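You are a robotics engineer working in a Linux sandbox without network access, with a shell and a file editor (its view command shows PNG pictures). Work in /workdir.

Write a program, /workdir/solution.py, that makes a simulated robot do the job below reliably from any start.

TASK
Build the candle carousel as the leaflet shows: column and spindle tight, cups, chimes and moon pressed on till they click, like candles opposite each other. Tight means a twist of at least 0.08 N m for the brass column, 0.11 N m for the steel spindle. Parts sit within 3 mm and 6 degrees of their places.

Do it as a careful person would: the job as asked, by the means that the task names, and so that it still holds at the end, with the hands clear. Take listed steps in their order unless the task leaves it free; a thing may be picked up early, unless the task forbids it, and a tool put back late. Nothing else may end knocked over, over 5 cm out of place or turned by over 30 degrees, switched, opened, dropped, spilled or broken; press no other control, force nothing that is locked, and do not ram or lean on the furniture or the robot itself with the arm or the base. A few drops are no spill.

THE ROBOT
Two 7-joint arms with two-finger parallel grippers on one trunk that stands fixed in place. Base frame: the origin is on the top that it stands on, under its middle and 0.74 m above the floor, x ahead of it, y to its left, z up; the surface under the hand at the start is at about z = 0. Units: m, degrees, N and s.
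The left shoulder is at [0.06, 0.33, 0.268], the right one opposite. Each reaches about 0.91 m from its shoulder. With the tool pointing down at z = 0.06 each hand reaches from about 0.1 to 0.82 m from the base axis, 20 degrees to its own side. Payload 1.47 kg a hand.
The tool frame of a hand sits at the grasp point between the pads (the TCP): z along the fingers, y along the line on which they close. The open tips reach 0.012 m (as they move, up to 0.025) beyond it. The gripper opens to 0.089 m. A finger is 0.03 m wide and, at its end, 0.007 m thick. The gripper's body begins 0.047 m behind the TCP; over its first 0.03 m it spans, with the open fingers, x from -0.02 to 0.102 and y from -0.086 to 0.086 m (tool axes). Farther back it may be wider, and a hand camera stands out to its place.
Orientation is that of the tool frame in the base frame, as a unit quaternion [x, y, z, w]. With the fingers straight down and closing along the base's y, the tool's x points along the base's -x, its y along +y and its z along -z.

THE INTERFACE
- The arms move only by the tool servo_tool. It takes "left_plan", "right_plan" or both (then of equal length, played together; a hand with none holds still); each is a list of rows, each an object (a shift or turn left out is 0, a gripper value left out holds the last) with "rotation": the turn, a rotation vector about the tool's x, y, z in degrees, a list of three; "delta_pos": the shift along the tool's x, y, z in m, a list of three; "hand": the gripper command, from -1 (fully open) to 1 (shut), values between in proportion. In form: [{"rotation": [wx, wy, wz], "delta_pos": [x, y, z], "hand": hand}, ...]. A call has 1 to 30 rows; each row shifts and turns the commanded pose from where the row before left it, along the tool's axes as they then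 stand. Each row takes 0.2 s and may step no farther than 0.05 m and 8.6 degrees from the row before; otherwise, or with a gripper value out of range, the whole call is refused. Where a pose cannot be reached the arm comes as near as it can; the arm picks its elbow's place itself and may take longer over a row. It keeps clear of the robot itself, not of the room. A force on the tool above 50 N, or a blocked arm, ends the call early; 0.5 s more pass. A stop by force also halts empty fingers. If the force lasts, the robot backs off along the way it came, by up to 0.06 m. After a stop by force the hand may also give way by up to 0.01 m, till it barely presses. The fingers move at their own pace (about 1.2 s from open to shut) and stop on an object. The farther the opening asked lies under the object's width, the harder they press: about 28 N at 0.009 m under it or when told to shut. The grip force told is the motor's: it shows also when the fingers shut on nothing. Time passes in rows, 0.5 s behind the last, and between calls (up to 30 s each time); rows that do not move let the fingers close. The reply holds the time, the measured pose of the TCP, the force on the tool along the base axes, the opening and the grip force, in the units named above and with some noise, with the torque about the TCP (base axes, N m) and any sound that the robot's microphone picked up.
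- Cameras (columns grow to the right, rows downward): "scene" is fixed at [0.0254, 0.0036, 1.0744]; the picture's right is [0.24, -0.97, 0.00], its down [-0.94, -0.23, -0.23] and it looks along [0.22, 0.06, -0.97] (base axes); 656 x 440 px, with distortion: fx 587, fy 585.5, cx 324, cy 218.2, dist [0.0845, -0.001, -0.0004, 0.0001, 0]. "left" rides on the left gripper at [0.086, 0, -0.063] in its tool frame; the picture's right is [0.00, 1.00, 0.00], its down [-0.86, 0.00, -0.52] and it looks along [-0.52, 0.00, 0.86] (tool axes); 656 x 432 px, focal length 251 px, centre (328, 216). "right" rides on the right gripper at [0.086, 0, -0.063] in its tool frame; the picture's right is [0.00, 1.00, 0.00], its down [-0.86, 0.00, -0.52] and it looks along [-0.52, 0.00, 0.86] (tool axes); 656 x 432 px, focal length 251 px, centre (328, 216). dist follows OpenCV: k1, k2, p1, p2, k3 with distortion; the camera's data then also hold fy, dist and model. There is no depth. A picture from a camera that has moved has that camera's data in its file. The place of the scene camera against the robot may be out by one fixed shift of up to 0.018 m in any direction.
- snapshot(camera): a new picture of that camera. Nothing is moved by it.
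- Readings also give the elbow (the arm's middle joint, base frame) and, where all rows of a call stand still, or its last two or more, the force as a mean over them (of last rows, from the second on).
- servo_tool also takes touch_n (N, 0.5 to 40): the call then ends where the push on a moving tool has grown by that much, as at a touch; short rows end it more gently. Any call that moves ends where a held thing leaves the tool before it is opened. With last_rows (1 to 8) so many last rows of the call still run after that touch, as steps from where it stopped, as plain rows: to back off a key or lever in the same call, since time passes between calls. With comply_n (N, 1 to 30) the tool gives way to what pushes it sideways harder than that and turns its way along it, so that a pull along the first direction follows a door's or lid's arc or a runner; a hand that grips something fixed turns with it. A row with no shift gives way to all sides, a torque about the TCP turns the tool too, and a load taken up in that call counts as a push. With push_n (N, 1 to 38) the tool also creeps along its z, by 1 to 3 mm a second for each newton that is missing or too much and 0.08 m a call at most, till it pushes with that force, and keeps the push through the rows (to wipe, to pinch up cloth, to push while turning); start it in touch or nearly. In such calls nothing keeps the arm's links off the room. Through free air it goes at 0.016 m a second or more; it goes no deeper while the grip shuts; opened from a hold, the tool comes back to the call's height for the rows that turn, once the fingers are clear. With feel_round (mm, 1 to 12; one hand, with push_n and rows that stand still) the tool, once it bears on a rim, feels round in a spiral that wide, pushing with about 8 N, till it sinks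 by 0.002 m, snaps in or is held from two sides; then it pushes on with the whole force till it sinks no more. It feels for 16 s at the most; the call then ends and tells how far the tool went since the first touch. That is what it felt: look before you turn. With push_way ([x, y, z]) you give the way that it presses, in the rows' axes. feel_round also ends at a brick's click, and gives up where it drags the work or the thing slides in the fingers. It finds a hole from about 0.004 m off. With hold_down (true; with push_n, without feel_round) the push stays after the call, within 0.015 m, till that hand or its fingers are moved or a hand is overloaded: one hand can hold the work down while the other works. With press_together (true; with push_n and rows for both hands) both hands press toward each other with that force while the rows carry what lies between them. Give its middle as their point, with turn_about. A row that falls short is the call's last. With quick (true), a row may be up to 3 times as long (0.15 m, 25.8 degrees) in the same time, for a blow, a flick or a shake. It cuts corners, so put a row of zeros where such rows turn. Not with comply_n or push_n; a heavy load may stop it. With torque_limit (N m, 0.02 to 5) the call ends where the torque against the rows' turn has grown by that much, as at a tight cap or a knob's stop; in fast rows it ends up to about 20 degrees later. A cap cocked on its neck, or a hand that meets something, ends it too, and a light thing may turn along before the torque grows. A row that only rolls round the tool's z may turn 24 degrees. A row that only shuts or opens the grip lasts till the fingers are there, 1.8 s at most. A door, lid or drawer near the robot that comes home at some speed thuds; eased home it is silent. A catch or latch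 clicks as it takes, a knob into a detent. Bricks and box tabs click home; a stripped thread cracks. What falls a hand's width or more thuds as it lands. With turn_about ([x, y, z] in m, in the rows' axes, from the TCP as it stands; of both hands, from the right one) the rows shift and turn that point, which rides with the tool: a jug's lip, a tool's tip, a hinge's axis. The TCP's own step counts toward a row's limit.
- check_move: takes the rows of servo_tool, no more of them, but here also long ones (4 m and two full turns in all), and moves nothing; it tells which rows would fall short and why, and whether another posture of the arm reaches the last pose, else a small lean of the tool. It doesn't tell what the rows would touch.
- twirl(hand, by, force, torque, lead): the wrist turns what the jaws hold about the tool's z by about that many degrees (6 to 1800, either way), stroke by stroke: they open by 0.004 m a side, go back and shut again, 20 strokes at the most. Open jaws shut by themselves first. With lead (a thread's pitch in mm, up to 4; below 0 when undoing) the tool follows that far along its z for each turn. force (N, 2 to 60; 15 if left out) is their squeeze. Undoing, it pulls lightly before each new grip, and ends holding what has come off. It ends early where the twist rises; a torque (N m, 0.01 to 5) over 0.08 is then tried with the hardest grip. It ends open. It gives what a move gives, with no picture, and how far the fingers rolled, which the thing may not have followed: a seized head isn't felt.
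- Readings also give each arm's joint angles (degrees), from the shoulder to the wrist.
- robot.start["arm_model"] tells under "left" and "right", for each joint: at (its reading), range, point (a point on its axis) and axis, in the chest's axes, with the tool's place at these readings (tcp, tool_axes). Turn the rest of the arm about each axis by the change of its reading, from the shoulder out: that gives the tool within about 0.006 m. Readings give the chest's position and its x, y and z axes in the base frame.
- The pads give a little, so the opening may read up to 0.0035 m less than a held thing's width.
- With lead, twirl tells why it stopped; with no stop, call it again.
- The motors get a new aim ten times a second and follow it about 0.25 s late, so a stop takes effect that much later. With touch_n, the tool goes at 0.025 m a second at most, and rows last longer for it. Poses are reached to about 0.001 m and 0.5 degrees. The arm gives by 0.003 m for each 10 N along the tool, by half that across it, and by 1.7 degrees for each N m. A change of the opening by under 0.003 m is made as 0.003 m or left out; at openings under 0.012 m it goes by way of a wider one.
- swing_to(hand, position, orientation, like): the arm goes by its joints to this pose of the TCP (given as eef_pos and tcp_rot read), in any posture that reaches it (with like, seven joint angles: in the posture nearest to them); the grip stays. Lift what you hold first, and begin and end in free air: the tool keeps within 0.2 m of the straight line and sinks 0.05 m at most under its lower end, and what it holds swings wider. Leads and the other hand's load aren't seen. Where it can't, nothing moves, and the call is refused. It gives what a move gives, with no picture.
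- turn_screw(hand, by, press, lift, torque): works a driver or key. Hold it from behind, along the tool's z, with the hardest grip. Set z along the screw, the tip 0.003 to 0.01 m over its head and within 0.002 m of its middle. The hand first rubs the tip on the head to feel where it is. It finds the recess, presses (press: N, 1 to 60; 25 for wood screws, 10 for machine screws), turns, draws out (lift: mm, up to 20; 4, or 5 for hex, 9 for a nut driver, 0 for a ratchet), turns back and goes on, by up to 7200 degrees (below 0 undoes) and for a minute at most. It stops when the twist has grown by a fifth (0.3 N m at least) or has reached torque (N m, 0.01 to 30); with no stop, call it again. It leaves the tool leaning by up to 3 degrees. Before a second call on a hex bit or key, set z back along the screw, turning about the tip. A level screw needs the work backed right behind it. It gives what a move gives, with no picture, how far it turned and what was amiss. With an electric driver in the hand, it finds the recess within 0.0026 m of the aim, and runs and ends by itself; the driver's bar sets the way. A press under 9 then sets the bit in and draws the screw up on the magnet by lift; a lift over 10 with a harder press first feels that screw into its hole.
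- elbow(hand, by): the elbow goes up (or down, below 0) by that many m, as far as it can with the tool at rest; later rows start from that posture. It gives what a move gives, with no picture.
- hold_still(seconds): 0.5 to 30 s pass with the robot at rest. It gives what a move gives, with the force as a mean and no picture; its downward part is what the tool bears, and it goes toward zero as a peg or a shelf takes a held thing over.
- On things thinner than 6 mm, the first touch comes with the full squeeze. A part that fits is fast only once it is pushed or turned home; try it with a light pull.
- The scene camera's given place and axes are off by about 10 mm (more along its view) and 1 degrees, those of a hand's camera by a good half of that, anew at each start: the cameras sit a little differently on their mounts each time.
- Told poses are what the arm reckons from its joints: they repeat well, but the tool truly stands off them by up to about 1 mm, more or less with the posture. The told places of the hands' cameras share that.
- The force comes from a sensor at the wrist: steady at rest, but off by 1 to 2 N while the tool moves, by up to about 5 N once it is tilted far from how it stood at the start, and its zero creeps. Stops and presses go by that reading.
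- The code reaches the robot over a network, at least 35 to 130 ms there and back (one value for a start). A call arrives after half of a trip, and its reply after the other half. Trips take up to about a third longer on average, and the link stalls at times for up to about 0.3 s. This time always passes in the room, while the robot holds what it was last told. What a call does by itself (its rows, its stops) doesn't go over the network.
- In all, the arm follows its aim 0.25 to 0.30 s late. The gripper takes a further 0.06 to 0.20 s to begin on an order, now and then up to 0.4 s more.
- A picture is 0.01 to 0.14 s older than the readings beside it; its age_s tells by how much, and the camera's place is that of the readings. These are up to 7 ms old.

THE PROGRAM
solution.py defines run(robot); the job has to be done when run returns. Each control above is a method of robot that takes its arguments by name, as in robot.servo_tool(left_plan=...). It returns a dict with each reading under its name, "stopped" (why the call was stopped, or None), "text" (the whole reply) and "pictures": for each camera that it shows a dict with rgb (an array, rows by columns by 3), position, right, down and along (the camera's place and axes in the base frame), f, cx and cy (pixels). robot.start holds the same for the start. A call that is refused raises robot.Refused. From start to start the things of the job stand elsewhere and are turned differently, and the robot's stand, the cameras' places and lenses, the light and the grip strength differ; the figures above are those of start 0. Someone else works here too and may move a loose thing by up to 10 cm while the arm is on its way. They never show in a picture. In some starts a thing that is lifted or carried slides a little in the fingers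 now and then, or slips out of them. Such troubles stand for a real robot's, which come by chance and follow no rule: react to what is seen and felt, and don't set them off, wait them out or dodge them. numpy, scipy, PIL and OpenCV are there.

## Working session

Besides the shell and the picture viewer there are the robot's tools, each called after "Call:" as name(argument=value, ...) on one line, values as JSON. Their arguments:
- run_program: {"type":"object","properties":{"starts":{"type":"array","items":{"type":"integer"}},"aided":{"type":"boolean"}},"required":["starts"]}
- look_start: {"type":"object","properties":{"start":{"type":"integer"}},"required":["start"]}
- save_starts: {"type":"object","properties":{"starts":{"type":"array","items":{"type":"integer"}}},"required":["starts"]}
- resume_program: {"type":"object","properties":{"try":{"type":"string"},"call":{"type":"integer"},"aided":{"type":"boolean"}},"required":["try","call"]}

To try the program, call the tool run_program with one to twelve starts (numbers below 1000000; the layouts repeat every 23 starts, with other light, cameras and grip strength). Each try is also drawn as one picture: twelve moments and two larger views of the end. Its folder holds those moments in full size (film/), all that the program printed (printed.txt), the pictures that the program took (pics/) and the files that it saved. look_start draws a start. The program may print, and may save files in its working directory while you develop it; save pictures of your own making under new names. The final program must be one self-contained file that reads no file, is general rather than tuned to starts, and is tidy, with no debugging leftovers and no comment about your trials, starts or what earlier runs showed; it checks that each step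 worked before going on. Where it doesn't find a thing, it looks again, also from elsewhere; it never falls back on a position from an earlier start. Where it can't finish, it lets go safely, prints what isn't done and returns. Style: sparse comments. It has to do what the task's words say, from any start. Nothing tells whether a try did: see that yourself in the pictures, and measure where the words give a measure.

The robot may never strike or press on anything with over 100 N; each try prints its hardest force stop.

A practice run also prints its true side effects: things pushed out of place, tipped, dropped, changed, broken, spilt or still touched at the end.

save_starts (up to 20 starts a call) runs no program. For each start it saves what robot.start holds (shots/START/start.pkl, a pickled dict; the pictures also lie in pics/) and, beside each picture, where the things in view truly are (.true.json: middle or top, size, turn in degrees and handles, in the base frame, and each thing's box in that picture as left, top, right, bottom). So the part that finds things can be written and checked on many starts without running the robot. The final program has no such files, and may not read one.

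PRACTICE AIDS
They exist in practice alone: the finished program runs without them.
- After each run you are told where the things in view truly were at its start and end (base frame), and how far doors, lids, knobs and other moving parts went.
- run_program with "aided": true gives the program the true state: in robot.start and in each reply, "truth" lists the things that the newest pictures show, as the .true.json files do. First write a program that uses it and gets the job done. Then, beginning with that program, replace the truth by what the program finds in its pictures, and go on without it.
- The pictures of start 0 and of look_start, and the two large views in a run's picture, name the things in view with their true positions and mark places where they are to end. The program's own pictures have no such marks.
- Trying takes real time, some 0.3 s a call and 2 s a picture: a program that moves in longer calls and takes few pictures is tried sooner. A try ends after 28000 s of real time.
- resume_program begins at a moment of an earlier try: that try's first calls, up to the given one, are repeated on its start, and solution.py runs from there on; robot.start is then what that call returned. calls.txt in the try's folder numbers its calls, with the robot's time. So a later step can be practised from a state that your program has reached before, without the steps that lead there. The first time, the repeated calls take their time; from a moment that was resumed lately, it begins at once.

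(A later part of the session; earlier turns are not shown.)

```bash
cd /workdir && cat dev/src/f_space.py dev/src/g_hand.py
```

```text
# ---------------------------------------------------------------- keeping clear

GRIPPER_MARGIN = np.array([0.6, 0.6, 1, 1, 2, 2, 2, 2, 2, 2, 5, 5, 6, 6, 6]) * MM
TOOL_BALLS = np.array([(0, 0, -0.11, 0.056), (0, 0.055, -0.06, 0.035), (0, -0.055, -0.06, 0.035), (0, 0, -0.01, 0.05),
                       (0.092, 0, -0.088, 0.026)])
FAR, ROOMY = 0.05, 0.014

Way = collections.namedtuple("Way", "cost poses postures")


class Space:
    """What one hand has to keep clear of, with the other arm as it is or in a posture to come.

    The methods give the room to spare, up to FAR.
    """

    def __init__(self, hand, skip=(), extra=(), other_q=None, other_opening=None):
        cell, other = hand.cell, hand.other
        self.hand, self.arm = hand, hand.arm
        other_q = other.q if other_q is None else other_q
        gripper = Body(gripper_shape(round((other_opening or other.opening) / MM)), other.arm.pose(other_q)[0])
        fixtures = [*cell.fixtures, *extra]
        self.points = np.vstack([b.skin() for b in (*cell.parts, *fixtures, gripper) if b not in skip and b is not hand.held])
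        self.tree = cKDTree(self.points[np.unique(np.floor(self.points / 0.008) @ (1, 1e3, 1e6), return_index=True)[1]])
        self.balls = np.vstack([other.arm.balls(other_q)[0], self.arm.shoulder - np.outer(np.arange(7) * 0.04, EZ)])
        self.radii, self.unreachable = np.r_[BALL_RADIUS, [0.05] * 7], []
        self.planes = np.vstack([b.shape.planes @ inv(b.T) for b in fixtures])
        starts = np.cumsum([0] + [len(b.shape.planes) for b in fixtures])
        self.first = np.concatenate([b.shape.first + start for b, start in zip(fixtures, starts)])

    def over_fixtures(self, points):
        return outside(self.planes, self.first, points).min(-1)

    def around(self, shape, T, margin):
        back = inv(T)
        local = apply(back, self.points)
        local = local[((local > shape.corners.min(0) - FAR / 2) & (local < shape.corners.max(0) + FAR / 2)).all(1)]
        corner_margin = np.repeat(np.broadcast_to(margin, len(shape.pieces)), [len(p) for p in shape.pieces])
        return min((shape.depth(local) - margin).min(initial=FAR / 2),
                   (shape.depth(apply(back, self.balls)).min(1) - self.radii).min() - 0.012,
                   (self.over_fixtures(apply(T, shape.corners)) - corner_margin).min())

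    def tool(self, T, opening, load=None):
        """load is a body in the tool's frame."""
        spare = self.around(gripper_shape(round(opening / MM)), T, GRIPPER_MARGIN)
        return spare if load is None or spare < 0 else min(spare, self.around(load.shape, T @ load.T, 0.5 * MM))

    def sweep(self, poses, opening, load=None, enough=0.0):
        spare = self.tool(poses[0], opening, load)
        for A, B in zip(poses, poses[1:]):
            for T in steps(A, B, 0.008, 5):
                if spare < enough:
                    return spare
                spare = min(spare, self.tool(T, opening, load))
        return spare

    def links(self, q):
        balls = self.arm.balls(q)
        moving, radius = balls[:, BALL_LINK > 1], BALL_RADIUS[BALL_LINK > 1]
        gaps = [np.minimum(self.tree.query(moving, distance_upper_bound=0.12)[0], self.over_fixtures(moving)) - radius - 0.01,
                (norm(moving[:, :, None] - self.balls[:-7]) - BALL_RADIUS).min(2) - radius - 0.015]
        T = self.arm.pose(q)
        tool = TOOL_BALLS[:, :3] @ T[:, :3, :3].transpose(0, 2, 1) + T[:, None, :3, 3]
        for far_end, radii, last_link in ((tool, TOOL_BALLS[:, 3], 4), (balls[:, 26:], BALL_RADIUS[26:], 2)):
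            near_end = BALL_LINK <= last_link
            gaps.append((norm(far_end[:, :, None] - balls[:, None, near_end]) - BALL_RADIUS[near_end]).min(2) - radii)
        return np.hstack(gaps).min(1).clip(max=FAR)

    def at_least(self, poses, opening, load):
        """A quick lower bound on the tool's room in many poses."""
        pieces = gripper_shape(round(opening / MM)).pieces + ([load.skin()] if load else [])
        centres = np.array([(piece.min(0) + piece.max(0)) / 2 for piece in pieces])
        radii = np.array([norm(piece - centre).max() for piece, centre in zip(pieces, centres)])
        balls = centres @ poses[:, :3, :3].transpose(0, 2, 1) + poses[:, None, :3, 3]
        gaps = np.minimum(self.tree.query(balls, distance_upper_bound=0.14)[0], self.over_fixtures(balls))
        gaps = np.minimum(gaps, (norm(balls[:, :, None] - self.balls) - self.radii).min(2))
        return (gaps - radii).min(1) - 0.012

    def swing(self, a, b, opening, load):
        """Whether the joints can go straight from a to b; near either end it may be as tight as that end is."""
        coarse = self.arm.pose(np.linspace(a, b, 9))
        length = norm(np.diff(coarse[:, :3, 3], axis=0)).sum() + 0.002 * np.abs(b - a).max()
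        path = np.linspace(a, b, int(length / 0.014) + 2)
        links, poses = self.links(path), self.arm.pose(path)
        if (links < np.minimum(0.004, min(links[0], links[-1]) - 0.002)).any():
            return False
        gone, bound = np.linspace(0, length, len(path)), self.at_least(poses, opening, load)
        ends = [ROOMY if bound[i] > ROOMY else self.tool(poses[i], opening, load) for i in (0, -1)]
        needed = np.minimum(ROOMY, np.minimum(ends[0] + 0.1 * gone, ends[1] + 0.1 * gone[::-1]) - 0.002)
        return all(self.tool(poses[i], opening, load) >= needed[i] for i in np.argsort(bound) if bound[i] < needed[i])

    def route(self, goals, opening, load, effort):
        """Postures that lead to one of the goals: trees grow from both ends until they meet."""
        rng, arm = self.hand.cell.rng, self.arm

        def free(a, b):
            return self.swing(a, b, opening, load)

        def sprout(q, first):
            T = arm.pose(q)[0]
            by = (0.07 * EZ, -0.08 * T[:3, 2], 0.16 * EZ)[first] if first < 3 else rng.normal((0, 0, 0.03), 0.06)
            new, reached = arm.solve(moved(T, by), q[None])
            if not reached[0] or first > 2 and rng.random() < 0.5:
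                home = (0, -40, 0, 125, 0, 80, q[6]) - q
                new = q[None] + rng.random() * (0.6 * home + rng.normal(size=7) * (35, 20, 25, 25, 40, 30, 70))
            T = arm.pose(new)[0]
            tame = first < 3 or arm.room(new[0]) > 12 and T[2, 3] < 0.58 and T[2, 2] < 0.3 and abs(new[0, 2]) < 100
            if tame and arm.room(new[0]) > 5 and self.links(new)[0] > 0.006 and self.tool(T, opening, load) > ROOMY:
                return new[0] if free(q, new[0]) else None
            return None

        def shortened(route):
            ahead = next(i for i in range(len(route) - 1, 0, -1) if i == 1 or free(route[0], route[i]))
            return [route[ahead]] + (shortened(route[ahead:]) if ahead < len(route) - 1 else [])

        for goal in goals:
            if free(self.hand.q, goal):
                return [goal]
        trees = [[self.hand.q]], [[goal] for goal in goals]
        for earlier in self.hand.trail[:-6:-1]:
            if not free(trees[0][-1][-1], earlier):
                break
            trees[0].append([*trees[0][-1], earlier])
            for goal in goals:
                if free(earlier, goal):
                    return shortened([*trees[0][-1], goal])
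        for number in range(effort):
            mine, theirs = trees[number % 2], trees[1 - number % 2]
            branch = mine[0 if number < 6 else rng.integers(len(mine))]
            if (new := sprout(branch[-1], number // 2)) is not None:
                mine.append([*branch, new])
                for other in sorted(theirs, key=lambda other: norm(other[-1] - new))[:3]:
                    if free(new, other[-1]):
                        route = [*branch, new, *other[::-1]]
                        return shortened(route[::-1] if number % 2 else route)
        return None

    def way(self, poses, opening, load=None, above=0.0, margin=0.003):
        """How the tool can come down on the first pose from a safe height and follow the others, if it can."""
        if any(np.abs(T - poses[0])[:3].max(0) @ (1, 1, 1, 10) < 0.4 for T in self.unreachable):
            return None
        bottom = lowest(gripper_shape(round(opening / MM)), poses[0])
        if load:
            bottom = min(bottom, lowest(load.shape, poses[0] @ load.T))
        high = moved(poses[0], max(0, max(above, self.hand.cell.level()) + 0.008 - bottom) * EZ)
        if self.sweep([poses[0], high], opening, load, margin) < margin:
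            return None
        postures, cost = self.tracks(self.arm.postures(high, self.hand.q), [high, *poses])
        if not len(postures):
            self.unreachable.append(poses[0])
            return None
        return Way(cost.min(), [high, *poses], postures[np.argsort(cost)])

    def tracks(self, postures, poses):
        """Those of the postures from which the arm can follow the poses, and their costs."""
        paths = self.arm.follow(postures, poses)
        paths = paths[~np.isnan(paths).any((1, 2))]
        for shunned in self.hand.shunned:
            paths = paths[np.abs(paths - shunned)[..., :6].max(2).min(1) > 12]
        spare = self.links(paths.reshape(-1, 7)).reshape(paths.shape[:2]).min(1)
        cost = self.arm.awkwardness(paths.reshape(-1, 7)).reshape(paths.shape[:2]).max(1)
        cost += np.abs(paths[:, 0] - self.hand.q).max(1) / 200 + np.maximum(0, 0.03 - spare) / 0.02
        return paths[spare > 0.004, 0], cost[spare > 0.004]


# ---------------------------------------------------------------- the hands

CAMERA_TURN = Rotation.from_euler("zy", [90, -31.15], degrees=True).as_matrix()
CAMERA_PLACE = {"left": (0.0862, 0, -0.0639), "right": (0.0862, 0, -0.0617)}
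WIDE = 0.0887


class Trouble(Exception):
    """A step that didn't work."""


class Hand:
    """T is the tool as the joints tell it, aim as it is commanded; sag leads from T to where it truly hangs."""

    def __init__(self, cell, name, model):
        self.cell, self.name, self.side = cell, name, 1 if name == "left" else -1
        self.arm = Arm(model, shift(*cell.robot.start["chest position"]))
        self.camera, self.mount = frame(CAMERA_TURN, CAMERA_PLACE[name]), Pose()
        self.held = self.grip = self.grasp = self.aim = None
        self.trail, self.shunned = [], []
        self.sag, self.zero, self.ceiling, self.backing = np.eye(4), np.zeros(3), 0.0, 0.0

    @property
    def other(self):
        return self.cell.hands[OTHER[self.name]]

    @property
    def tool(self):
        return self.T @ self.sag

    def read(self, reply):
        def reading(what):
            return np.array(reply[f"{self.name}_{what}"])

        self.q, self.opening = reading("joint angles"), float(reading("opening"))
        self.T = frame(Rotation.from_quat(reading("tcp_rot")).as_matrix(), reading("eef_pos"))
        self.moment = reading("moment")
        self.force = np.array(reply.get(f"{self.name}_mean force", reading("contact_force")))
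        if self.aim is None or apart(self.aim, self.T)[0] > 0.005 + 0.0008 * norm(self.force):
            self.aim = self.T
        if self.held:
            self.held.T = self.tool @ self.grip

    def gripper(self):
        return Body(gripper_shape(round(self.opening / MM)), self.tool)

    def load(self):
        return self.held and Body(self.held.shape, self.grip)

    def row_to(self, T):
        """One row, as finely as the arm takes it."""
        step = untwist(inv(self.aim) @ T)
        by, about = step[:3].round(4), np.degrees(step[3:]).round(1)
        self.aim = self.aim @ twist(np.r_[by, np.radians(about)])
        return {"delta_pos": by.tolist(), "rotation": about.tolist()}

    def servo(self, poses, rest=0, **options):
        """Commands the poses one after the other; tells whether a limit among the options ended that."""
        poses = poses + [None] * rest
        for i in range(0, len(poses), 30):
            start = self.aim
            rows = [{} if T is None else self.row_to(T) for T in poses[i:i + 30]]
            end = self.aim
            reply = self.cell.call("servo_tool", **{f"{self.name}_plan": rows}, **options)
            stopped = reply["stopped"]
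            if "out of reach" in reply["text"] and not stopped and apart(end, self.T)[0] > 0.003:
                self.aim = self.T
                self.shunned.append(self.q)
                raise Trouble(f"the {self.name} hand fell short of its aim")
            if stopped and "row's line" in stopped:
                course, gone = end[:3, 3] - start[:3, 3], self.T[:3, 3] - start[:3, 3]
                self.aim = between(start, end, gone @ course / (course @ course + 1e-12))
            elif stopped:
                self.aim = self.T
            if stopped and "asked" not in stopped:
                raise Trouble(f"the {self.name} hand was stopped: {stopped}")
            if stopped:
                return True
        return False

    def line(self, target, step=0.04, **options):
        return self.servo(steps(self.aim, target @ inv(self.sag), step, 8), **options)

    def move(self, by, **options):
        return self.line(moved(self.aim @ self.sag, by), **options)

    def roll(self, degrees, lead=0.0, **options):
        turns = np.linspace(0, degrees, int(abs(degrees) / 23.8) + 2)[1:]
        return self.servo([self.aim @ turn(EZ, a) @ shift(0, 0, lead * a / 360) for a in turns], **options)

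    def free_roll(self, way):
        """How far the tool can roll in one of the two ways."""
        rising = way * self.arm.axes[6] @ self.arm.tool[:3, 2] > 0
        room = (self.arm.high[6] - self.q[6] if rising else self.q[6] - self.arm.low[6]) - 25
        space = Space(self, skip=[p for p in self.cell.parts if norm(p.T[:2, 3] - self.T[:2, 3]) < 0.01])
        blocked = [a - 15 for a in np.arange(15, room + 15, 15) if space.tool(self.T @ turn(EZ, way * a), self.opening) < 0]
        return way * max(0, min([room, *blocked]))

    def jaws(self, opening):
        if abs(opening - self.opening) > 0.002 or not opening:
            command = float(np.clip(1 - 2 * opening / WIDE, -1, 1))
            self.cell.call("servo_tool", **{f"{self.name}_plan": [{"hand": command}]})

    def close_on(self, part, grasp):
        self.zero = self.force
        self.jaws(0)
        if not -0.003 < self.opening - grasp.width < 0.002:
            width = self.opening
            self.cell.misses.append(Part(part.kind, part.T, part.shape))
            self.jaws(max(grasp.wide, width + 0.008))
            raise Trouble(f"the fingers closed to {width / MM:.0f} mm, not on the {part.kind}")
        grip = inv(self.tool) @ part.T @ grasp.T @ grasp.grip
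        self.grip = shift(y=-apply(grip, grasp.centre)[1]) @ grip
        self.held, self.grasp, part.shape = part, grasp, shape_of(part.kind)

    def let_go(self):
        self.held = None
        self.jaws(self.grasp.loose)

    def lift(self, height, pivot=None):
        """Lifts the part gently. One that stands in a hole is first set upright about the pivot, and rocked if it binds."""
        start, tilts = self.tool, [np.eye(4)] * 2
        if pivot is not None:
            rocks = [turn(EX, 0)] + [turn(axis, a) for axis in (EX, EY) for a in (2, -2)]
            tilts = [shift(*pivot) @ rock @ aligning(self.held.T[:3, 2], EZ) @ shift(*-pivot) for rock in rocks]
        for tilt in tilts:
            if max(apart(tilt @ start, self.tool) / np.array([MM, 0.8])) > 1:
                self.line(tilt @ start, step=0.003, rest=2)
            if not self.move(height * EZ, step=0.002, rest=2, touch_n=4.5) and self.force[2] > self.zero[2] - 3.5:
                return
        self.line(start, rest=2)
        kind = self.held.kind
        self.let_go()
        raise Trouble(f"the {kind} is caught")

    def shove(self, goal, most):
        """Presses down in small steps, giving way sideways, until it clicks, is past the goal or has that force."""
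        for _ in range(24):
            force, miss = self.force - self.zero, goal[:3, 3] - self.tool[:3, 3]
            if self.cell.clicked or force[2] > most or miss[2] > (0.005 if most > 20 else -0.0004):
                break
            aside = 0.14 * MM * force + 0.5 * (miss - miss.clip(-0.5 * MM, 0.5 * MM))
            self.move((*aside[:2], -0.0018 if most > 20 else -0.0012), rest=2)
        self.line(moved(self.tool, 0.0003 * EZ), step=0.005, rest=2)

    def tug(self):
        """Tells by a light pull whether the held part is fast."""
        start = self.tool[2, 3]
        for _ in range(12):
            self.move(MM * EZ, rest=2)
            if (pull := self.zero[2] - self.force[2]) > 2.5:
                self.move(-0.3 * MM * pull * EZ)
                return True
            if self.tool[2, 3] > start + 0.0035:
                break
        return False

    def swing(self, q):
        self.aim, self.sag = self.arm.pose(q)[0], np.eye(4)
        try:
            reply = self.cell.call("swing_to", hand=self.name, position=self.aim[:3, 3].tolist(), like=q.tolist(),
                                   orientation=Rotation.from_matrix(self.aim[:3, :3]).as_quat().tolist())
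        except self.cell.robot.Refused:
            self.aim = self.T
            return False
        if reply["stopped"]:
            self.aim = self.T
            raise Trouble(f"the {self.name} hand was stopped: {reply['stopped']}")
        return True

    def glide(self, goal):
        """Joint-wise straight to the goal, in as many swings as keep the tool near its chords."""
        path = self.arm.pose(np.linspace(self.q, goal, 13))[:, :3, 3]
        bulge = norm(np.cross(path - path[0], unit(path[-1] - path[0] + 1e-6))).max()
        sag = min(path[0, 2], path[-1, 2]) - path[:, 2].min()
        if bulge < 0.16 and sag < 0.035 and self.swing(goal):
            return np.abs(goal - self.q).max() < 20
        middle = (self.q + goal) / 2
        return np.abs(goal - self.q).max() > 12 and self.glide(middle) and self.glide(goal)

    def withdraw(self):
        """Backs out of where the fingers are and rises to the height from which the hand came down."""
        backing, self.backing = self.backing, 0.0
        if backing:
            self.move(-backing * self.T[:3, 2], step=0.015)
        if self.ceiling > self.T[2, 3] + 0.003:
            self.move((self.ceiling - self.T[2, 3]) * EZ, step=0.025 if self.held else 0.035)
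        self.ceiling = 0.0

    def travel(self, way, effort=300):
        """Goes to the top of the way, above all loose things; tells whether it got there."""
        self.withdraw()
        space = Space(self, extra=[slab((-300, 900), (-900, 900), (0, self.cell.level() / MM - 12))])
        for goals in (way.postures[:3], way.postures[3:6], way.postures[:3]):
            route = len(goals) and space.route(goals, self.opening, self.load(), effort)
            if route:
                self.trail = [self.q, *route]
                arrived = all(self.glide(q) for q in route)
                distance, turned = apart(way.poses[0], self.T)
                if arrived or distance < 0.004 and turned < 2 and len(space.tracks(self.q[None], way.poses)[0]):
                    self.ceiling = way.poses[0][2, 3]
                    return True
        return False

    def follow(self, way):
        if not (way and self.travel(way)):
            raise Trouble(f"the {self.name} hand found no free way")

    def park(self, busy=None):
        """Goes aside; farther, where it can, if the other hand is to be busy at a point on this side."""
        self.withdraw()
        spots = [(0.3, 0.32, 0.3), (0.2, 0.68, 0.3), (0.52, 0.33, 0.44), (0.24, 0.33, 0.6)]
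        if farther := busy is not None and busy[1] * self.side > 0.1:
            spots = [spots[2], spots[3]] if busy[0] < 0.3 else [spots[1], spots[3]]
        places = [moved(pointing(-yaw * self.side, 60 * (z > 0.5)), (x, y * self.side, z))
                  for x, y, z in spots for yaw in (30, -30, 90, 0)]
        if any(apart(T, self.T)[0] < 0.01 for T in places):
            return
        space = Space(self)
        ways = filter(None, (space.way([T], self.opening, self.load()) for T in places))
        if not any(self.travel(way) for way in itertools.islice(ways, 4)) and not farther:
            raise Trouble(f"the {self.name} hand found no way aside")

    def facing(self, point, distance, attitude):
        """The tool's pose in which the camera sees the point clear of the fingers."""
        camera = attitude @ self.camera
        return moved(attitude, point - distance * camera[:3, :3] @ unit((0, -0.24, 1)) - camera[:3, 3])

    def snap(self):
        view = View(self.cell.call("snapshot", camera=self.name)["pictures"][self.name], self.mount)
        self.sag = inv(self.T) @ view.told @ inv(self.camera)
        place = shift(0, self.opening / 2, tip_of(self.opening))
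        view.fingers = [Body(shape_of("finger"), self.tool @ turn(EZ, a) @ place) for a in (0, 180)]
        view.gripper = Body(gripper_shape(round(self.opening / MM), camera=False), self.tool)
        view.screens = [self.other.gripper()]
        view.screens += [Body(Balls(h.arm.balls(h.q)[0], BALL_RADIUS)) for h in (self, self.other)]
        if self.held:
            self.held.T = self.tool @ self.grip
        return view

    def calibrate(self, view):
        """Finds where the camera sits on the hand from the dark outline of the fingers."""
        lines = []
        for finger in view.fingers:
            index, trust = view.contour(finger, most=140)
            lines.append(view.lines(finger, index[(trust == 1) & (finger.shape.at[index, 2] > -0.025)]))
        local, _, normal = map(np.vstack, zip(*lines))
        guesses = np.array(list(itertools.product(np.arange(-0.022, 0.023, 0.002), repeat=3)))
        uv, light = view.pixels(local - guesses[:, None]), np.log(view.rgb.mean(2) + 8)
        contrast = np.clip(view.sample(uv + 4 * normal, light) - view.sample(uv - 4 * normal, light), 0, 0.7)
        self.mount.T = self.mount.T @ shift(*guesses[contrast.mean(1).argmax()])
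        fit([(view, finger) for finger in view.fingers], {self.mount: doubt(6, 0.7)}, reaches=(6, 4, 3, 2, 1.5))
```

```bash
cd /workdir && cat dev/src/j_grasp.py dev/src/k_plan.py
```

```text
# ---------------------------------------------------------------- how parts are held and joined (sizes in mm)

# A part goes on its host at a level, at a radius and at one of the bearings, turned by any multiple of yaw.
# It first meets the host at the height clear over its seat, and has entered once it is lower than mouth.
Joint = collections.namedtuple("Joint", "host level radius bearings yaw clear mouth click torque", defaults=(False, 0))
JOINTS = {
    "column": Joint("base", 14, 0, [0], 30, 10.6, 6.5, torque=0.08),
    "bar": Joint("column", 75, 0, [1.5], 90, 23.5, 10),  # Tightening the spindle drags it back by about that much.
    "spindle": Joint("column", 88.8, 0, [0], 30, 9.7, 7.6, torque=0.11),
    "chime": Joint("bar", 7.2, 41, [0, 180], 15, 11, 7, click=True),
    "cup": Joint("base", 14, 58, [45, 135, 225, 315], 15, 9.5, 6, click=True),
    "purple candle": Joint("cup", 13, 0, [0], 15, 14.5, 11),
    "white candle": Joint("cup", 13, 0, [0], 15, 14.5, 11),
    "hub": Joint("spindle", 55.4, 0, [0], 30, 17, 12.5),
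    "vane": Joint("hub", 20.7, 18.8, [0, 72, 144, 216, 288], 360, 12.5, 10),
    "moon": Joint("hub", 21.7, 0, [0], 20, 11.6, 7, click=True),
}
HUB_PIVOT = np.array([0, 0, 0.0177])

# Where the fingers can close on a part: the middle, the axis (r for any radius), the width, and how far past
# the middle the tips may reach.
PINCHES = {
    "column": [((0, 0, z), "r", 17.7, (2, 5)) for z in (12, 28, 55)],
    "bar": [((0, 0, 6.7), "z", 13.5, (2, 6)), ((0, 0, 9), "y", 17.6, (0, 5)),
            *(((x, 0, 3.4), axis, width, (0, 2.4)) for x in (-24, 24) for axis, width in (("y", 11.2), ("z", 6.7))),
            *(((x, 0, z), axis, width, (0, 2.4)) for x in (-41, 41)
              for z, axis, width in ((3.4, "y", 11.2), (13, "x", 4.8), (8.85, "z", 17.7)))],
    "spindle": [((0, 0, z), "r", 16.1, (2, 5)) for z in (8, 25)],
    "chime": [((0, 0, 22), "r", 12.3, (2, 4.5)), ((0, 0, 2), "r", 33.5, (1, 5))],
    "cup": [((0, 0, z), "r", width, (2, 4.5)) for z, width in ((21, 19.2), (5.5, 16.9), (12, 32))],
    "candle": [((0, 0, z), "r", 12.8, (2, 4.5)) for z in (20, 45, 75)],
    "hub": [((0, 0, 28), "r", 6, (2, 4.5)), ((0, 0, 5), "r", 51.8, (2, 6))],
    "vane": [*(((x, 0, 6.75), "blade", 1.4, (-8, -4, 1)) for x in (42, 56)), ((8, 0, 6.5), "z", 13, (0, 2)),
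             ((0, 0, -8.5), "x", 5.6, (1, 4)), ((0, 0, -8.5), "y", 5.8, (1, 4)), ((5.2, 0, 11), "x", 15.8, (1.8,)),
             ((5, 0, 7), "y", 5.8, (1, 4))],
    "moon": [((0, 0, 7), "r", 13.7, (2, 4.5)), ((-7, 0, 33), "y", 3.5, (0, 6))],
}

# The grasps in which a part can be fitted: middle, axis and width, the tool's lean, offset and depth, and a cost.
HOLDS = {
    "column": [((0, 0, 62), "r", 17.7, 0, 0, 11, 0)],
    "bar": [*(((0, 0, 7.5), "y", 17.6, lean, offset, depth, cost) for lean, offset, depth, cost in
              ((0, 0, 5.5, 0), (0, 9, 5.5, 0.3), (0, -9, 5.5, 0.3), (20, -4, 2, 0.6), (-20, 4, 2, 0.6))),
            *(((x, 0, 4), "y", 11.2, 0, 0, 2.8, 1) for x in (27, -27))],
    "spindle": [((0, 0, 29), "r", 16.1, 0, 0, 11, 0)],
    "chime": [((0, 0, 22), "r", 12.3, 0, 0, 5.6, 0)],
    "cup": [((0, 0, 21), "r", 19.2, 0, 5, 6.9, 0), ((0, 0, 21), "r", 19.2, 0, 9, 6.9, 0.7)],
    "candle": [((0, 0, 83), "r", 12.8, 0, 0, 11, 0)],
    "hub": [((0, 0, 28), "r", 6, 0, 0, 5.4, 0)],
    "vane": [((5, 0, 9), "y", 5.8, 30, -10.6, 4.4, 0), ((5, 0, 9), "y", 5.8, -27, 2.9, 1.2, 0),
             *(((5.2, 0, 11), "x", 15.8, -28, offset, 1.8, 2) for offset in (0, 9, -9))],
    "moon": [((-7, 0, 30), "y", 3.5, 0, 7, 13.4, 0)],
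}
CLOSING = {"x": [turn(EZ, 90)], "y": [np.eye(4)], "z": [turn(EX, 90)], "blade": [turn(EX, 118)],
           "r": [turn(EZ, a) for a in range(0, 360, 15)]}


class Grasp:
    """T is the tool in a part's frame, grip the part in the tool's once the fingers have closed and rolled it by askew.

    Grasps of one family differ only by a turn about the part's axis.
    """

    def __init__(self, centre, attitude, width, offset, depth, flip, cost, family=None, askew=0):
        self.centre, self.width, self.cost, self.family = np.array(centre) * MM, width * MM, cost + abs(askew) / 20, family
        self.wide, self.loose = max(width + 10, 14 + 0.3 * abs(askew)) * MM, max(width + 8, 13.5) * MM
        place = attitude @ shift(offset * MM, 0, tip_of(self.width) - depth * MM) @ np.diag([flip, flip, 1, 1]) @ DOWN
        self.T, self.grip = shift(*self.centre) @ turn(EX, askew) @ place, inv(shift(*self.centre) @ place)

    def fits(self, shape):
        """Whether the fingers can come in and close without meeting the rest of the part."""
        held, met = apply(self.grip, shape.skin), apply(inv(self.T), shape.skin)
        shut, wide = gripper_shape(round(self.width / MM + 2)), gripper_shape(round(self.wide / MM))
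        return shut.depth(held).min() > 0 and min(wide.depth(met + back * EZ).min() for back in (0, 0.02)) > MM

    def doubt(self, mm, degrees):
        """A held part can slide along the pads and turn between them, and hardly otherwise."""
        return doubt((mm, 0.25, mm), (0.7, degrees, 0.7), frame(self.T[:3, :3], self.centre))


@functools.cache
def holds_of(kind):
    return [Grasp(centre, closing @ turn(EY, lean), width, offset, depth, flip, cost, (number, flip))
            for number, (centre, axis, width, lean, offset, depth, cost) in enumerate(HOLDS[kind.split()[-1]])
            for closing in CLOSING[axis] for flip in (1, -1)]


def pinches_of(part, skews=(0,)):
    """All grasps from above on the part as it lies; only a blade can be taken askew."""
    up, grasps = part.T[2, :3], []
    level = np.degrees(np.arctan2(up[1], up[0]))
    for (centre, axis, width, depths), askew in itertools.product(PINCHES[part.kind.split()[-1]], skews):
        spins = range(0, 180, 30) if abs(up[2]) > 0.85 else (0, -20, 20)
        for closing in [turn(EZ, level + spin) for spin in spins] if axis == "r" else CLOSING[axis]:
            for attitude in (closing @ turn(EY, lean) for lean in range(0, 360, 15)):
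                if up @ (turn(EX, askew) @ attitude)[:3, 2] > 0.55 and (axis == "blade" or not askew):
                    grasps += [Grasp(centre, attitude, width, offset, depth, flip, abs(offset) / 40 + (max(depths) - depth) / 10,
                                     askew=askew) for offset in (-11, 0, 11) for depth in depths for flip in (1, -1)]
    return grasps


def clearance(a, b):
    """The room between two bodies."""
    return min(one.shape.depth(apply(inv(one.T), two.skin())).min() for one, two in ((a, b), (b, a)))


def cramped(spare, enough=0.005):
    return 2 * max(0, 1 - spare / enough)


def cheapest(options, tries):
    """The cheapest of the first few options, each of which begins with its cost."""
    return min(itertools.islice(options, tries), key=lambda option: option[0], default=None)


def ranked(options):
    return sorted(options, key=lambda option: option[0])


# ---------------------------------------------------------------- choosing grasps, seats and viewpoints

PARKED = np.array([-4.0, -49, 4, 144, 3, 85, 148])


def picks(hand, part, grasps, usable, extra=lambda grasp: 0):
    """The usable grasps that the hand can take on the part as it lies: cost, grasp, way and length of the run-in."""
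    cell, space, options = hand.cell, Space(hand, skip=[part]), []
    resting = moved(part.T, np.clip(-hovering(part.shape, part.T[None], cell.floor)[0], 0, 0.002) * EZ)
    for grasp in grasps:
        tool = resting @ grasp.T
        if tool[2, 2] < -0.35 and (spare := space.tool(tool, grasp.width)) > 0:
            if (spare := min(spare, space.tool(tool, grasp.wide))) > 0:
                cost = grasp.cost + 2 * (1 + tool[2, 2]) + cramped(spare) / 2 + extra(grasp) + cell.luck()
                options.append((cost + abs(wrapped(yaw_of(tool @ inv(hand.T)))) / 360, grasp, tool))
    for cost, grasp, tool in (option for option in ranked(options) if usable(option[1])):
        hang = lowest(gripper_shape(round(grasp.width / MM)), tool) - lowest(part.shape, part.T)
        for run_in in (0.03, 0.1):
            start = tool @ shift(0, 0, -run_in)
            if space.sweep([tool, start], grasp.wide) > 0:
                poses = [start, tool, moved(tool, 0.06 * EZ)]
                if way := space.way(poses, grasp.wide, above=cell.level() + max(0, hang), margin=0.001):
                    back = [moved(T, 0.004 * EZ) for T in (tool, start, way.poses[0])]
                    brushes = space.sweep(back, grasp.width, Body(part.shape, grasp.grip), -MM) < -MM
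                    yield cost + way.cost + 4 * brushes, grasp, way, run_in
                    if not brushes:
                        break


def righting(part, grasp, grip):
    """The tool's attitude in which it can stand the part up, or so nearly that it settles upright; None if there is none."""
    if part.kind == "vane":
        return None
    full = frame((aligning(part.T[:3, 2], EZ) @ part.T @ inv(grip))[:3, :3])
    plumb = aligning(full[:3, 2], -EZ) @ full
    for T in [full, *steps(full, plumb, 1, 6)[:3]]:
        if T[2, 2] < -0.5 and lowest(shape_of(part.kind), T @ grip) < lowest(gripper_shape(round(grasp.wide / MM)), T) + 0.002:
            return T
    return None


def drags(hand, part):
    """Where the shut fingertips can bear on the part, over its feet, to draw it into the open: cost and way."""
    cell, space, skin, shut = hand.cell, Space(hand, skip=[part]), part.skin(), gripper_shape(0)
    feet = skin[skin[:, 2] < skin[:, 2].min() + 0.0015, :2]
    support = cKDTree(cell.rng.dirichlet(np.full(len(feet), 2 / len(feet)), 600) @ feet)
    shifts = [by for by in lathe((0.05, 0), (0.02, 0), n=16)
              if min(space.around(part.shape, moved(part.T, s * by + 0.004 * EZ), 0) for s in (0.2, 0.6, 1)) > 0]
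    options = []
    for point, yaw, lean, aside in itertools.product(part.skin(60), range(0, 360, 15), (0, 20, 35, 48), (-0.004, 0.004)):
        attitude = pointing(yaw, lean)
        tool = moved(attitude, point - apply(attitude, (0.015 if lean else 2.5 * aside, aside, tip_of(0))))
        if shut.depth(apply(inv(tool), skin)).min() > -MM and (spare := space.tool(tool, 0)) > 0:
            cost = 300 * support.query(point[:2])[0] + 40 * point[2] + lean / 25 + cramped(spare) / 2
            options.append((cost + cell.luck(), tool))
    shifts.sort(key=lambda by: cell.luck() / 100 - cell.openness(skin + by, part).mean())
    for cost, tool in ranked(options):
        for by, run_in in itertools.product(shifts[:5], (0, 0.1)):
            over, back = moved(tool, 0.008 * EZ), shift(0, 0, -run_in)
            poses = [over @ back, over, tool, moved(tool, by), moved(over, by), moved(over, by) @ back]
            if space.sweep([*poses, moved(poses[-1], 0.07 * EZ)], 0) > 0 and (way := space.way(poses, 0, margin=-MM)):
                yield cost + way.cost, way
                break


def seatings(hand, part, grasp, grip, other_q=None):
    """The seats on which the hand can set the part in this grip: cost, host, seat and way."""
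    cell, joint = hand.cell, JOINTS[part.kind]
    space, others, options = Space(hand, [part], (), other_q), cell.solids(part), []
    weights = sum(vane.seat[:2, 0] for vane in cell.fitted("vane"))
    for (host, spot), yaw in itertools.product(cell.seats(part.kind), range(0, 360, joint.yaw)):
        seat = spot @ turn(EZ, yaw)
        tool = host.T @ seat @ inv(grip)
        spare = space.tool(tool, grasp.loose)
        if spare > -0.001 and (spare := min(spare, space.tool(tool, grasp.width))) > -0.001:
            eye = apply(tool, hand.camera[:3, 3]) + 0.02 * EZ
            mouth = apply(host.T @ seat, circle(0.007, joint.clear * MM + 0.003, n=8))
            cost = cramped(spare) + 4 * hidden(eye, mouth, [o for o in others if o is not host]).mean()
            cost += abs(wrapped(yaw_of(tool @ inv(hand.T)))) / 720 + 2 * max(0, hand.side * tool[1, 2])
            options.append((cost + (norm(weights + seat[:2, 0]) if part.kind == "vane" else 0), host, seat, tool))
    for cost, host, seat, tool in ranked(options):
        hover = moved(tool, (joint.clear + 6) * MM * EZ)
        if way := space.way([hover, tool], grasp.loose, Body(shape_of(part.kind), grip), cell.top() + 0.008, -0.001):
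            yield cost + way.cost, host, seat, way


def fitting_costs(hand, part):
    """A function that gives the cost of fitting the part from a hold, with the other hand parked; inf if it can't be."""
    costs = {}

    def cost(hold):
        if hold.family not in costs:
            costs[hold.family] = (cheapest(seatings(hand, part, hold, hold.grip, PARKED), 2) or [np.inf])[0]
        return costs[hold.family]

    return cost


def takeovers(kind, grasp, grip, fitting):
    """The holds that this grip leaves free for the other hand, with their costs."""
    shut, wide = (Body(gripper_shape(round(opening / MM)), inv(grip)) for opening in (grasp.width, grasp.wide))
    for hold in holds_of(kind):
        spare = np.inf if fitting(hold) < np.inf else 0
        for back, fingers in ((0, shut), (0, wide), (0.02, shut), (0.05, shut)):
            if spare > 0.0025:
                spare = min(spare, clearance(Body(gripper_shape(round(hold.wide / MM)), hold.T @ shift(0, 0, -back)), fingers))
        if spare > 0.0025:
            yield hold.cost + cramped(spare) + fitting(hold), hold


def meetings(giver, part, grasp, grip, fitting):
    """Where the other hand can take the part over in a hold: cost, hold, the giver's pose and its way."""
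    taker, load, space = giver.other, Body(shape_of(part.kind), grip), Space(giver, skip=[part])
    for cost, hold in ranked(takeovers(part.kind, grasp, grip, fitting))[:4]:
        mine, theirs = inv(grip)[:3, 2], hold.T[:3, 2]
        across = unit(theirs - mine) * giver.side
        up = unit(np.cross(across, np.cross(-mine - theirs + 1e-3 * hold.T[:3, 0], across)))
        level = frame(np.array([np.cross(across, up), across, up]))
        places = [(z / 0.1 + abs(y - 0.17 * giver.side) / 0.3 + (abs(yaw) + abs(pitch) + abs(roll)) / 70,
                   moved(turn(EZ, yaw) @ turn(EY, pitch) @ turn(EX, roll) @ level @ shift(*-hold.centre), (x, y, z)))
                  for x in (0.3, 0.38) for y in (-0.2, 0, 0.2) for z in (0.14, 0.19, 0.26, 0.34)
                  for yaw in (0, -35, 35) for pitch in (0, -35, 35) for roll in (0, -20, 20)]
        tries = 0
        for extra, T in ranked(places):
            tool, start = T @ inv(grip), T @ hold.T @ shift(0, 0, -0.05)
            if tries > 25 or min(space.tool(tool, grasp.wide, load), space.tool(start, hold.wide)) < 0.015:
                continue
            tries += 1
            way = space.way([tool, tool @ shift(0, 0, -0.05)], grasp.wide, load)
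            if way and apart(way.poses[0], tool)[0] < 0.03:
                posture = giver.arm.follow(way.postures[:1], way.poses[:2])[0, -1]
                theirs = Space(taker, [part], (), posture, grasp.width).way([start, T @ hold.T], hold.wide, margin=0.001)
                if theirs:
                    yield cost + extra + way.cost + theirs.cost, hold, tool, way._replace(postures=way.postures[:1])
                    tries += 8


def viewpoints(hand, points, distance, heading, leans, unlike, subjects):
    """Poses from which the hand's camera sees the points, from another side than the eyes in unlike; with their ways."""
    space, middle, options = Space(hand), points.mean(0), []
    others = [*hand.cell.solids(*subjects), *hand.cell.room[1:], hand.other.gripper(),
              Body(Balls(hand.other.arm.balls(hand.other.q)[0], BALL_RADIUS))]
    for yaw, (number, lean) in itertools.product(range(0, 360, 20), enumerate(leans)):
        eye = apply(hand.facing(middle, distance, pointing(heading + yaw, lean)), hand.camera[:3, 3])
        cost = 5 * hidden(eye, points, others).mean() + abs(wrapped(yaw)) / 120 + 0.25 * number
        cost += sum(max(0, 55 - angle(eye - middle, other - middle)) / 12 for other in unlike)
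        options += [(cost + 3 * (far - 1), hand.facing(middle, distance * far, pointing(heading + yaw, lean)))
                    for far in (1, 1.2, 1.5, 1.8)]
    for cost, T in ranked(options):
        if space.tool(T, hand.opening) > 0.018 and (way := space.way([T], hand.opening, margin=0.014)) and way.cost < 3.5:
            yield T, way
```

```bash
cd /workdir; mkdir -p dev/keep/logs && for s in 45 47 48 51; do cp runs/034_start$s/log.txt dev/keep/logs/034_$s.txt; done; sync; ls runs/034_start47; grep -v '  \. ' runs/034_start47/log.txt | cut -c1-220 | grep -n -i -B12 -A14 'laid down anew' | head -120
```

```text
calls.txt
ev
film
film.png
log.txt
pics
printed.txt
raw
solution.py
433-#914 t1388 < measure 0.67 slid [0.6 -0.2 1.0 | -0.3 -0.1 0.1] host [292.9 35.8 157.3] y34.1 t3.1 0.80 
434-#914 t1388 > insert right hub
435-#916 t1394 < insert True left [ 0.2  0.4 -0.5] 
436-#922 t1399 > sits vane
437-#922 t1399 < sits True [286.8 17.9 179.0] y-110.0 t3.7 0.40 TRUE d[-1.8 -0.1  2.1] y-110.0 t5 
438-#922 t1399 > fetch vane
439-#922 t1399 > inspect vane
440-#928 t1409 < inspect 2 views m0.59 -> [497.5 -394.0 2.3] y156.5 t89.3 m0.65 moved [0.3 0.6 -0.7 | 0.3 -0.4 -0.3] TRUE d[-0.3 -0.  -1.2] y167.0 t90 
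441-#928 t1409 > pick right vane
442-#933 t1416 > approach right vane
443-#936 t1420 > lift right
444-#938 t1424 < pick grasp [56.   0.   6.8] w1.4 fam None lean 4 
445:#938 t1424 < fetch TROUBLE the vane has to be laid down anew
446:#938 t1424 PRINT Trouble: the vane has to be laid down anew.
447-#938 t1424 > recover
448-#938 t1424 > set_down right
449-#945 t1440 > search
450-#945 t1440 < search [] 
451-#945 t1440 > fetch vane
452-#945 t1440 > inspect vane
453-#949 t1444 < inspect 2 views m0.65 -> [359.3 -247.8 20.5] y111.6 t89.4 m0.61 moved [-0.8 3.5 -0.9 | 28.5 -2.4 -0.2] TRUE d[-0.   0.3 -1. ] y122.0 t90 
454-#950 t1447 > pick right vane
455-#953 t1453 > approach right vane
456-#956 t1457 > lift right
457-#958 t1460 < pick grasp [56.   0.   6.8] w1.4 fam None lean 29 
458-#958 t1460 > hand_over right
459-#960 t1470 < hand_over TROUBLE the vane slipped out of the fingers
460-#960 t1470 < fetch TROUBLE the vane slipped out of the fingers
--
462-#960 t1470 > recover
463-#961 t1475 > search
464-#970 t1485 > identify
465-#970 t1485 < identify 4 views, missing [] 
466-#970 t1485 < search [] 
467-#970 t1485 > fetch vane
468-#970 t1485 > inspect vane
469-#980 t1499 < inspect 2 views m0.73 -> [435.9 -130.0 9.9] y122.9 t129.7 m0.67 moved [-0.6 0.6 -0.6 | 0.6 -0.4 0.3] TRUE d[-0.1  0.1 -1.1] y123.0 t129 
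470-#983 t1505 > pick right vane
471-#988 t1514 > approach right vane
472-#991 t1519 > lift right
473-#994 t1522 < pick grasp [56.   0.   6.8] w1.4 fam None lean 26 
474:#994 t1522 < fetch TROUBLE the vane has to be laid down anew
475:#994 t1522 PRINT Trouble: the vane has to be laid down anew.
476-#994 t1522 > recover
477-#994 t1522 > set_down right
478-#1001 t1533 > search
479-#1001 t1533 < search [] 
480-#1001 t1533 > fetch vane
481-#1001 t1533 > inspect vane
482-#1005 t1538 < inspect 2 views m0.67 -> [306.9 -215.2 20.3] y13.0 t91.5 m0.65 moved [1.3 -11.6 -7.4 | 4.0 -1.4 10.4] TRUE d[-0.6 -0.3 -1.6] y3.0 t90 
483-#1006 t1541 > pick right vane
484-#1009 t1546 > approach right vane
485-#1012 t1550 > lift right
486-#1014 t1554 < pick grasp [56.   0.   6.8] w1.4 fam None lean 28 
487-#1014 t1554 > hand_over right
488-#1022 t1566 > follow_slide right
489-#1022 t1566 < follow_slide 2 views slid [0.0 -0.2 -0.2 | -0.1 -0.1 -0.0] cpu 2.7
```

```bash
cd /workdir && grep -n -B14 -A8 'fell short' runs/034_start45/log.txt | cut -c1-330 | head -60
```

```text
1094-#756 t1188   . snap right
1095-#756 t1188 < inspect 2 views m0.72 -> [199.4 -270.6 12.8] y-50.1 t27.6 m0.64 moved [0.5 -0.4 -0.5 | -1.6 -0.5 0.2] TRUE d[2.7 2.1 4.6] y-50.0 t29 
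1096-#756 t1188 > pick right vane
1097-#757 t1190   . servo r [ 245.2 -284.   112.1] F [-0.5 -1.1  0.1] Mz -0.07 o 26.0 
1098-#758 t1192   . swing r [ 443.5 -136.   179.8] F [0.  1.3 1.5] Mz -0.08 o 26.0 q [ 41 -18 -16 154  78  18 -82] off 2
1099-#759 t1195   . swing r [ 206.1 -271.4  111.7] F [-0.4  0.3  0.1] Mz 0.00 o 26.0 q [  76  -30  -38  161  154  -46 -160] off 2
1100-#760 t1196   . servo r [ 206.1 -271.9   76.2] F [-0.3  0.2  0. ] Mz -0.02 o 26.0 
1101-#761 t1196   . snap right
1102-#761 t1196 > approach right vane
1103-#762 t1197   . servo r [ 206.3 -271.8   70.9] F [-0.4  0.3  0. ] Mz -0.01 o 26.0 
1104-#763 t1198   . servo r [ 206.6 -271.9   46.2] F [-0.2  0.   0.2] Mz -0.01 o 26.0 
1105-#764 t1200   . servo r [ 206.5 -271.9   46.2] F [-0.2  0.3  0.1] Mz -0.01 o 16.8 
1106-#764 t1200 > lift right
1107-#765 t1201   . servo r [ 202.8 -275.3   46.9] F [0.3 1.6 3.8] Mz 0.05 o 16.8  !! right hand out of reach, approached as far as the arm can: row 3 (row 3: the arm would meet the robot's body; short by 0.002 m and 4.0 degrees)
1108:#765 t1201 < lift TROUBLE the right hand fell short of its aim
1109:#765 t1201 < pick TROUBLE the right hand fell short of its aim
1110:#765 t1201 < fetch TROUBLE the right hand fell short of its aim
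1111:#765 t1201 PRINT Trouble: the right hand fell short of its aim.
1112-#765 t1201 > recover
1113-#766 t1202   . servo r [ 201.3 -275.6  110.1] F [0.  0.5 0.1] Mz 0.00 o 16.8 
1114-#766 t1202 > set_down right
1115-#766 t1202 REFUSED swing_to right it found no way there; nothing moved [-11. -34.  45. 162.  27.  39.  23.] from [  77.  -49.  -34.  170.  144.  -49. -145.]
1116-#766 t1202 REFUSED swing_to right it found no way there; nothing moved [ 33. -42.   6. 166.  85.  -5. -61.] from [  77.  -49.  -34.  170.  144.  -49. -145.]
1117-#767 t1204   . swing r [ 361.4 -244.5  196.6] F [-0.2  1.4  0.1] Mz -0.16 o 16.8 q [  55  -46  -15  168  114  -27 -103] off 1
1118-#767 t1204 REFUSED swing_to right it found no way there; nothing moved [ 33. -42.   6. 166.  85.  -5. -61.] from [  55.  -46.  -15.  168.  114.  -27. -103.]
1119-#768 t1205   . swing r [ 400.  -216.7  245.7] F [-0.1  1.5  0.5] Mz -0.18 o 16.8 q [ 44 -44  -4 167 100 -16 -83] off 1
```

```bash
cd /workdir && grep -n '^#9\(3[0-9]\|4[0-9]\|5[0-9]\|6[0-2]\) ' runs/034_start47/log.txt | cut -c1-260
```

```text
1371:#930 t1413   . servo r [ 446.1 -387.5  104.4] F [-0.3 -0.6  0.1] Mz 0.07 o 22.8 
1372:#931 t1415   . swing r [ 437.9 -386.7  124.8] F [-0.2 -0.4  0.1] Mz 0.02 o 22.8 q [  64  -30  -72  145  -41   49 -145] off 1
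1373:#932 t1416   . servo r [ 438.2 -387.2   74.9] F [-0.3 -0.6  0.2] Mz 0.02 o 22.8 
1374:#933 t1416   . snap right
1375:#933 t1416 > approach right vane
1376:#934 t1417   . servo r [ 439.  -387.5   70.4] F [-0.5 -0.5 -0.1] Mz 0.02 o 22.8 
1377:#935 t1418   . servo r [ 440.9 -387.8   45.5] F [-0.1 -0.6  0.2] Mz 0.02 o 22.8 
1378:#936 t1420   . servo r [ 441.6 -388.1   47.5] F [-1.7 -0.5  3.9] Mz -0.02 o 2.1 
1379:#936 t1420 > lift right
1380:#937 t1423   . servo r [ 440.6 -387.7   62.1] F [-0.5 -0.6 -0.1] Mz 0.02 o 1.6 
1381:#938 t1424   . servo r [ 440.7 -388.6  125.2] F [-0.2 -0.7 -0.2] Mz 0.02 o 1.6 
1382:#938 t1424 < pick grasp [56.   0.   6.8] w1.4 fam None lean 4 
1383:#938 t1424 < fetch TROUBLE the vane has to be laid down anew
1384:#938 t1424 PRINT Trouble: the vane has to be laid down anew.
1385:#938 t1424 > recover
1386:#938 t1424 > set_down right
1387:#939 t1426   . swing r [ 323.5 -202.3  126.9] F [-0.3 -0.2 -0.2] Mz 0.02 o 1.6 q [ 41 -27 -13 159 -14  48 -82] off 0
1388:#940 t1429   . servo r [ 323.5 -202.8   74.7] F [-0.2 -0.3 -0. ] Mz 0.01 o 1.6 
1389:#941 t1431   . servo r [ 323.9 -202.2   65.6] F [-0.7 -0.3  0.6] Mz 0.01 o 1.6  !! stopped in row 7 (right hand): TOUCH; 
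1390:#942 t1432   . servo r [ 323.8 -202.3   65.6] F [-0.3 -0.5  0.2] Mz 0.02 o 14.0 
1391:#943 t1434   . servo r [ 322.3 -200.5   95.5] F [-0.6 -0.8  0.4] Mz 0.02 o 14.0 
1392:#944 t1434   . servo r [ 323.2 -200.1  127.9] F [-0.2 -0.4  0.5] Mz 0.00 o 14.0 
1393:#945 t1440   . swing r [ 300.2 -319.5  299.7] F [-0.3 -0.4 -0.2] Mz 0.01 o 14.0 q [ -5 -49   5 144   4  85 148] off 1
1394:#945 t1440 > search
1395:#945 t1440 < search [] 
1396:#945 t1440 > fetch vane
1397:#945 t1440 > inspect vane
1398:#946 t1441   . swing r [ 372.6 -206.8  117.5] F [-0.2 -0.6  0.2] Mz 0.01 o 14.0 q [-20 -21  43 152  20  45 149] off 0
1399:#947 t1441   . snap right
1400:#948 t1444   . swing r [ 354.1 -256.7  120.1] F [-0.4 -0.5  0. ] Mz -0.05 o 14.0 q [ -7  -6  -2 146  36  68  35] off 5
1401:#949 t1444   . snap right
1402:#949 t1444 < inspect 2 views m0.65 -> [359.3 -247.8 20.5] y111.6 t89.4 m0.61 moved [-0.8 3.5 -0.9 | 28.5 -2.4 -0.2] TRUE d[-0.   0.3 -1. ] y122.0 t90 
1403:#950 t1447   . swing r [ 199.  -679.9  300.1] F [-0.2 -0.6  0. ] Mz 0.01 o 14.0 q [-57 -20 -10 125  -3  75  85] off 0
1404:#950 t1447 > pick right vane
1405:#951 t1452   . swing r [ 342.1 -187.3  114.9] F [-0.4 -0.8  0. ] Mz -0.02 o 14.0 q [ 15   3  16 133  -7  72 -94] off 15
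1406:#952 t1453   . servo r [ 341.7 -187.5   77.7] F [-0.9 -0.9 -0.1] Mz 0.01 o 14.0 
1407:#953 t1453   . snap right
1408:#953 t1453 > approach right vane
1409:#954 t1454   . servo r [ 339.4 -188.7   73.1] F [-0.4 -0.5  0.3] Mz -0.01 o 14.0 
1410:#955 t1455   . servo r [ 330.5 -197.1   50.8] F [-0.4 -0.6  0. ] Mz -0.02 o 14.0 
1411:#956 t1457   . servo r [ 331.  -197.1   51.1] F [-0.3 -0.6  0.2] Mz -0.03 o 1.6 
1412:#956 t1457 > lift right
1413:#957 t1459   . servo r [ 330.7 -196.8   67.8] F [-0.5 -0.6 -0.3] Mz -0.02 o 1.6 
1414:#958 t1460   . servo r [ 330.2 -196.9  116. ] F [-0.1 -0.4  0.2] Mz -0.02 o 1.6 
1415:#958 t1460 < pick grasp [56.   0.   6.8] w1.4 fam None lean 29 
1416:#958 t1460 > hand_over right
1417:#959 t1465   . swing r [ 199.  -679.6  299.2] F [-0.2 -0.3 -0.3] Mz 0.01 o 1.6 q [-59 -20  -8 125  -3  75  84] off 2
1418:#960 t1470   . swing r [ 420.  -227.1  178. ] F [-0.9 -0.5 -0.3] Mz -0.12 o 0.0 q [-17   6  -3 140  64  86 -96] off 3 !! heard: thud | stopped (right hand): the held thing left the tool; =
1419:#960 t1470 < hand_over TROUBLE the vane slipped out of the fingers
1420:#960 t1470 < fetch TROUBLE the vane slipped out of the fingers
1421:#960 t1470 PRINT Trouble: the vane slipped out of the fingers.
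1422:#960 t1470 > recover
1423:#961 t1475   . swing r [ 300.  -319.6  300.2] F [-0.1 -0.5  0.1] Mz 0.01 o 0.0 q [ -5 -48   5 144   4  85 148] off 1
1424:#961 t1475 > search
1425:#962 t1477   . swing r [ 410.6 -201.1  215.7] F [-0.5 -0.7  0.2] Mz 0.01 o 0.0 q [ 21 -18  -1 137   0  61 145] off 1
```

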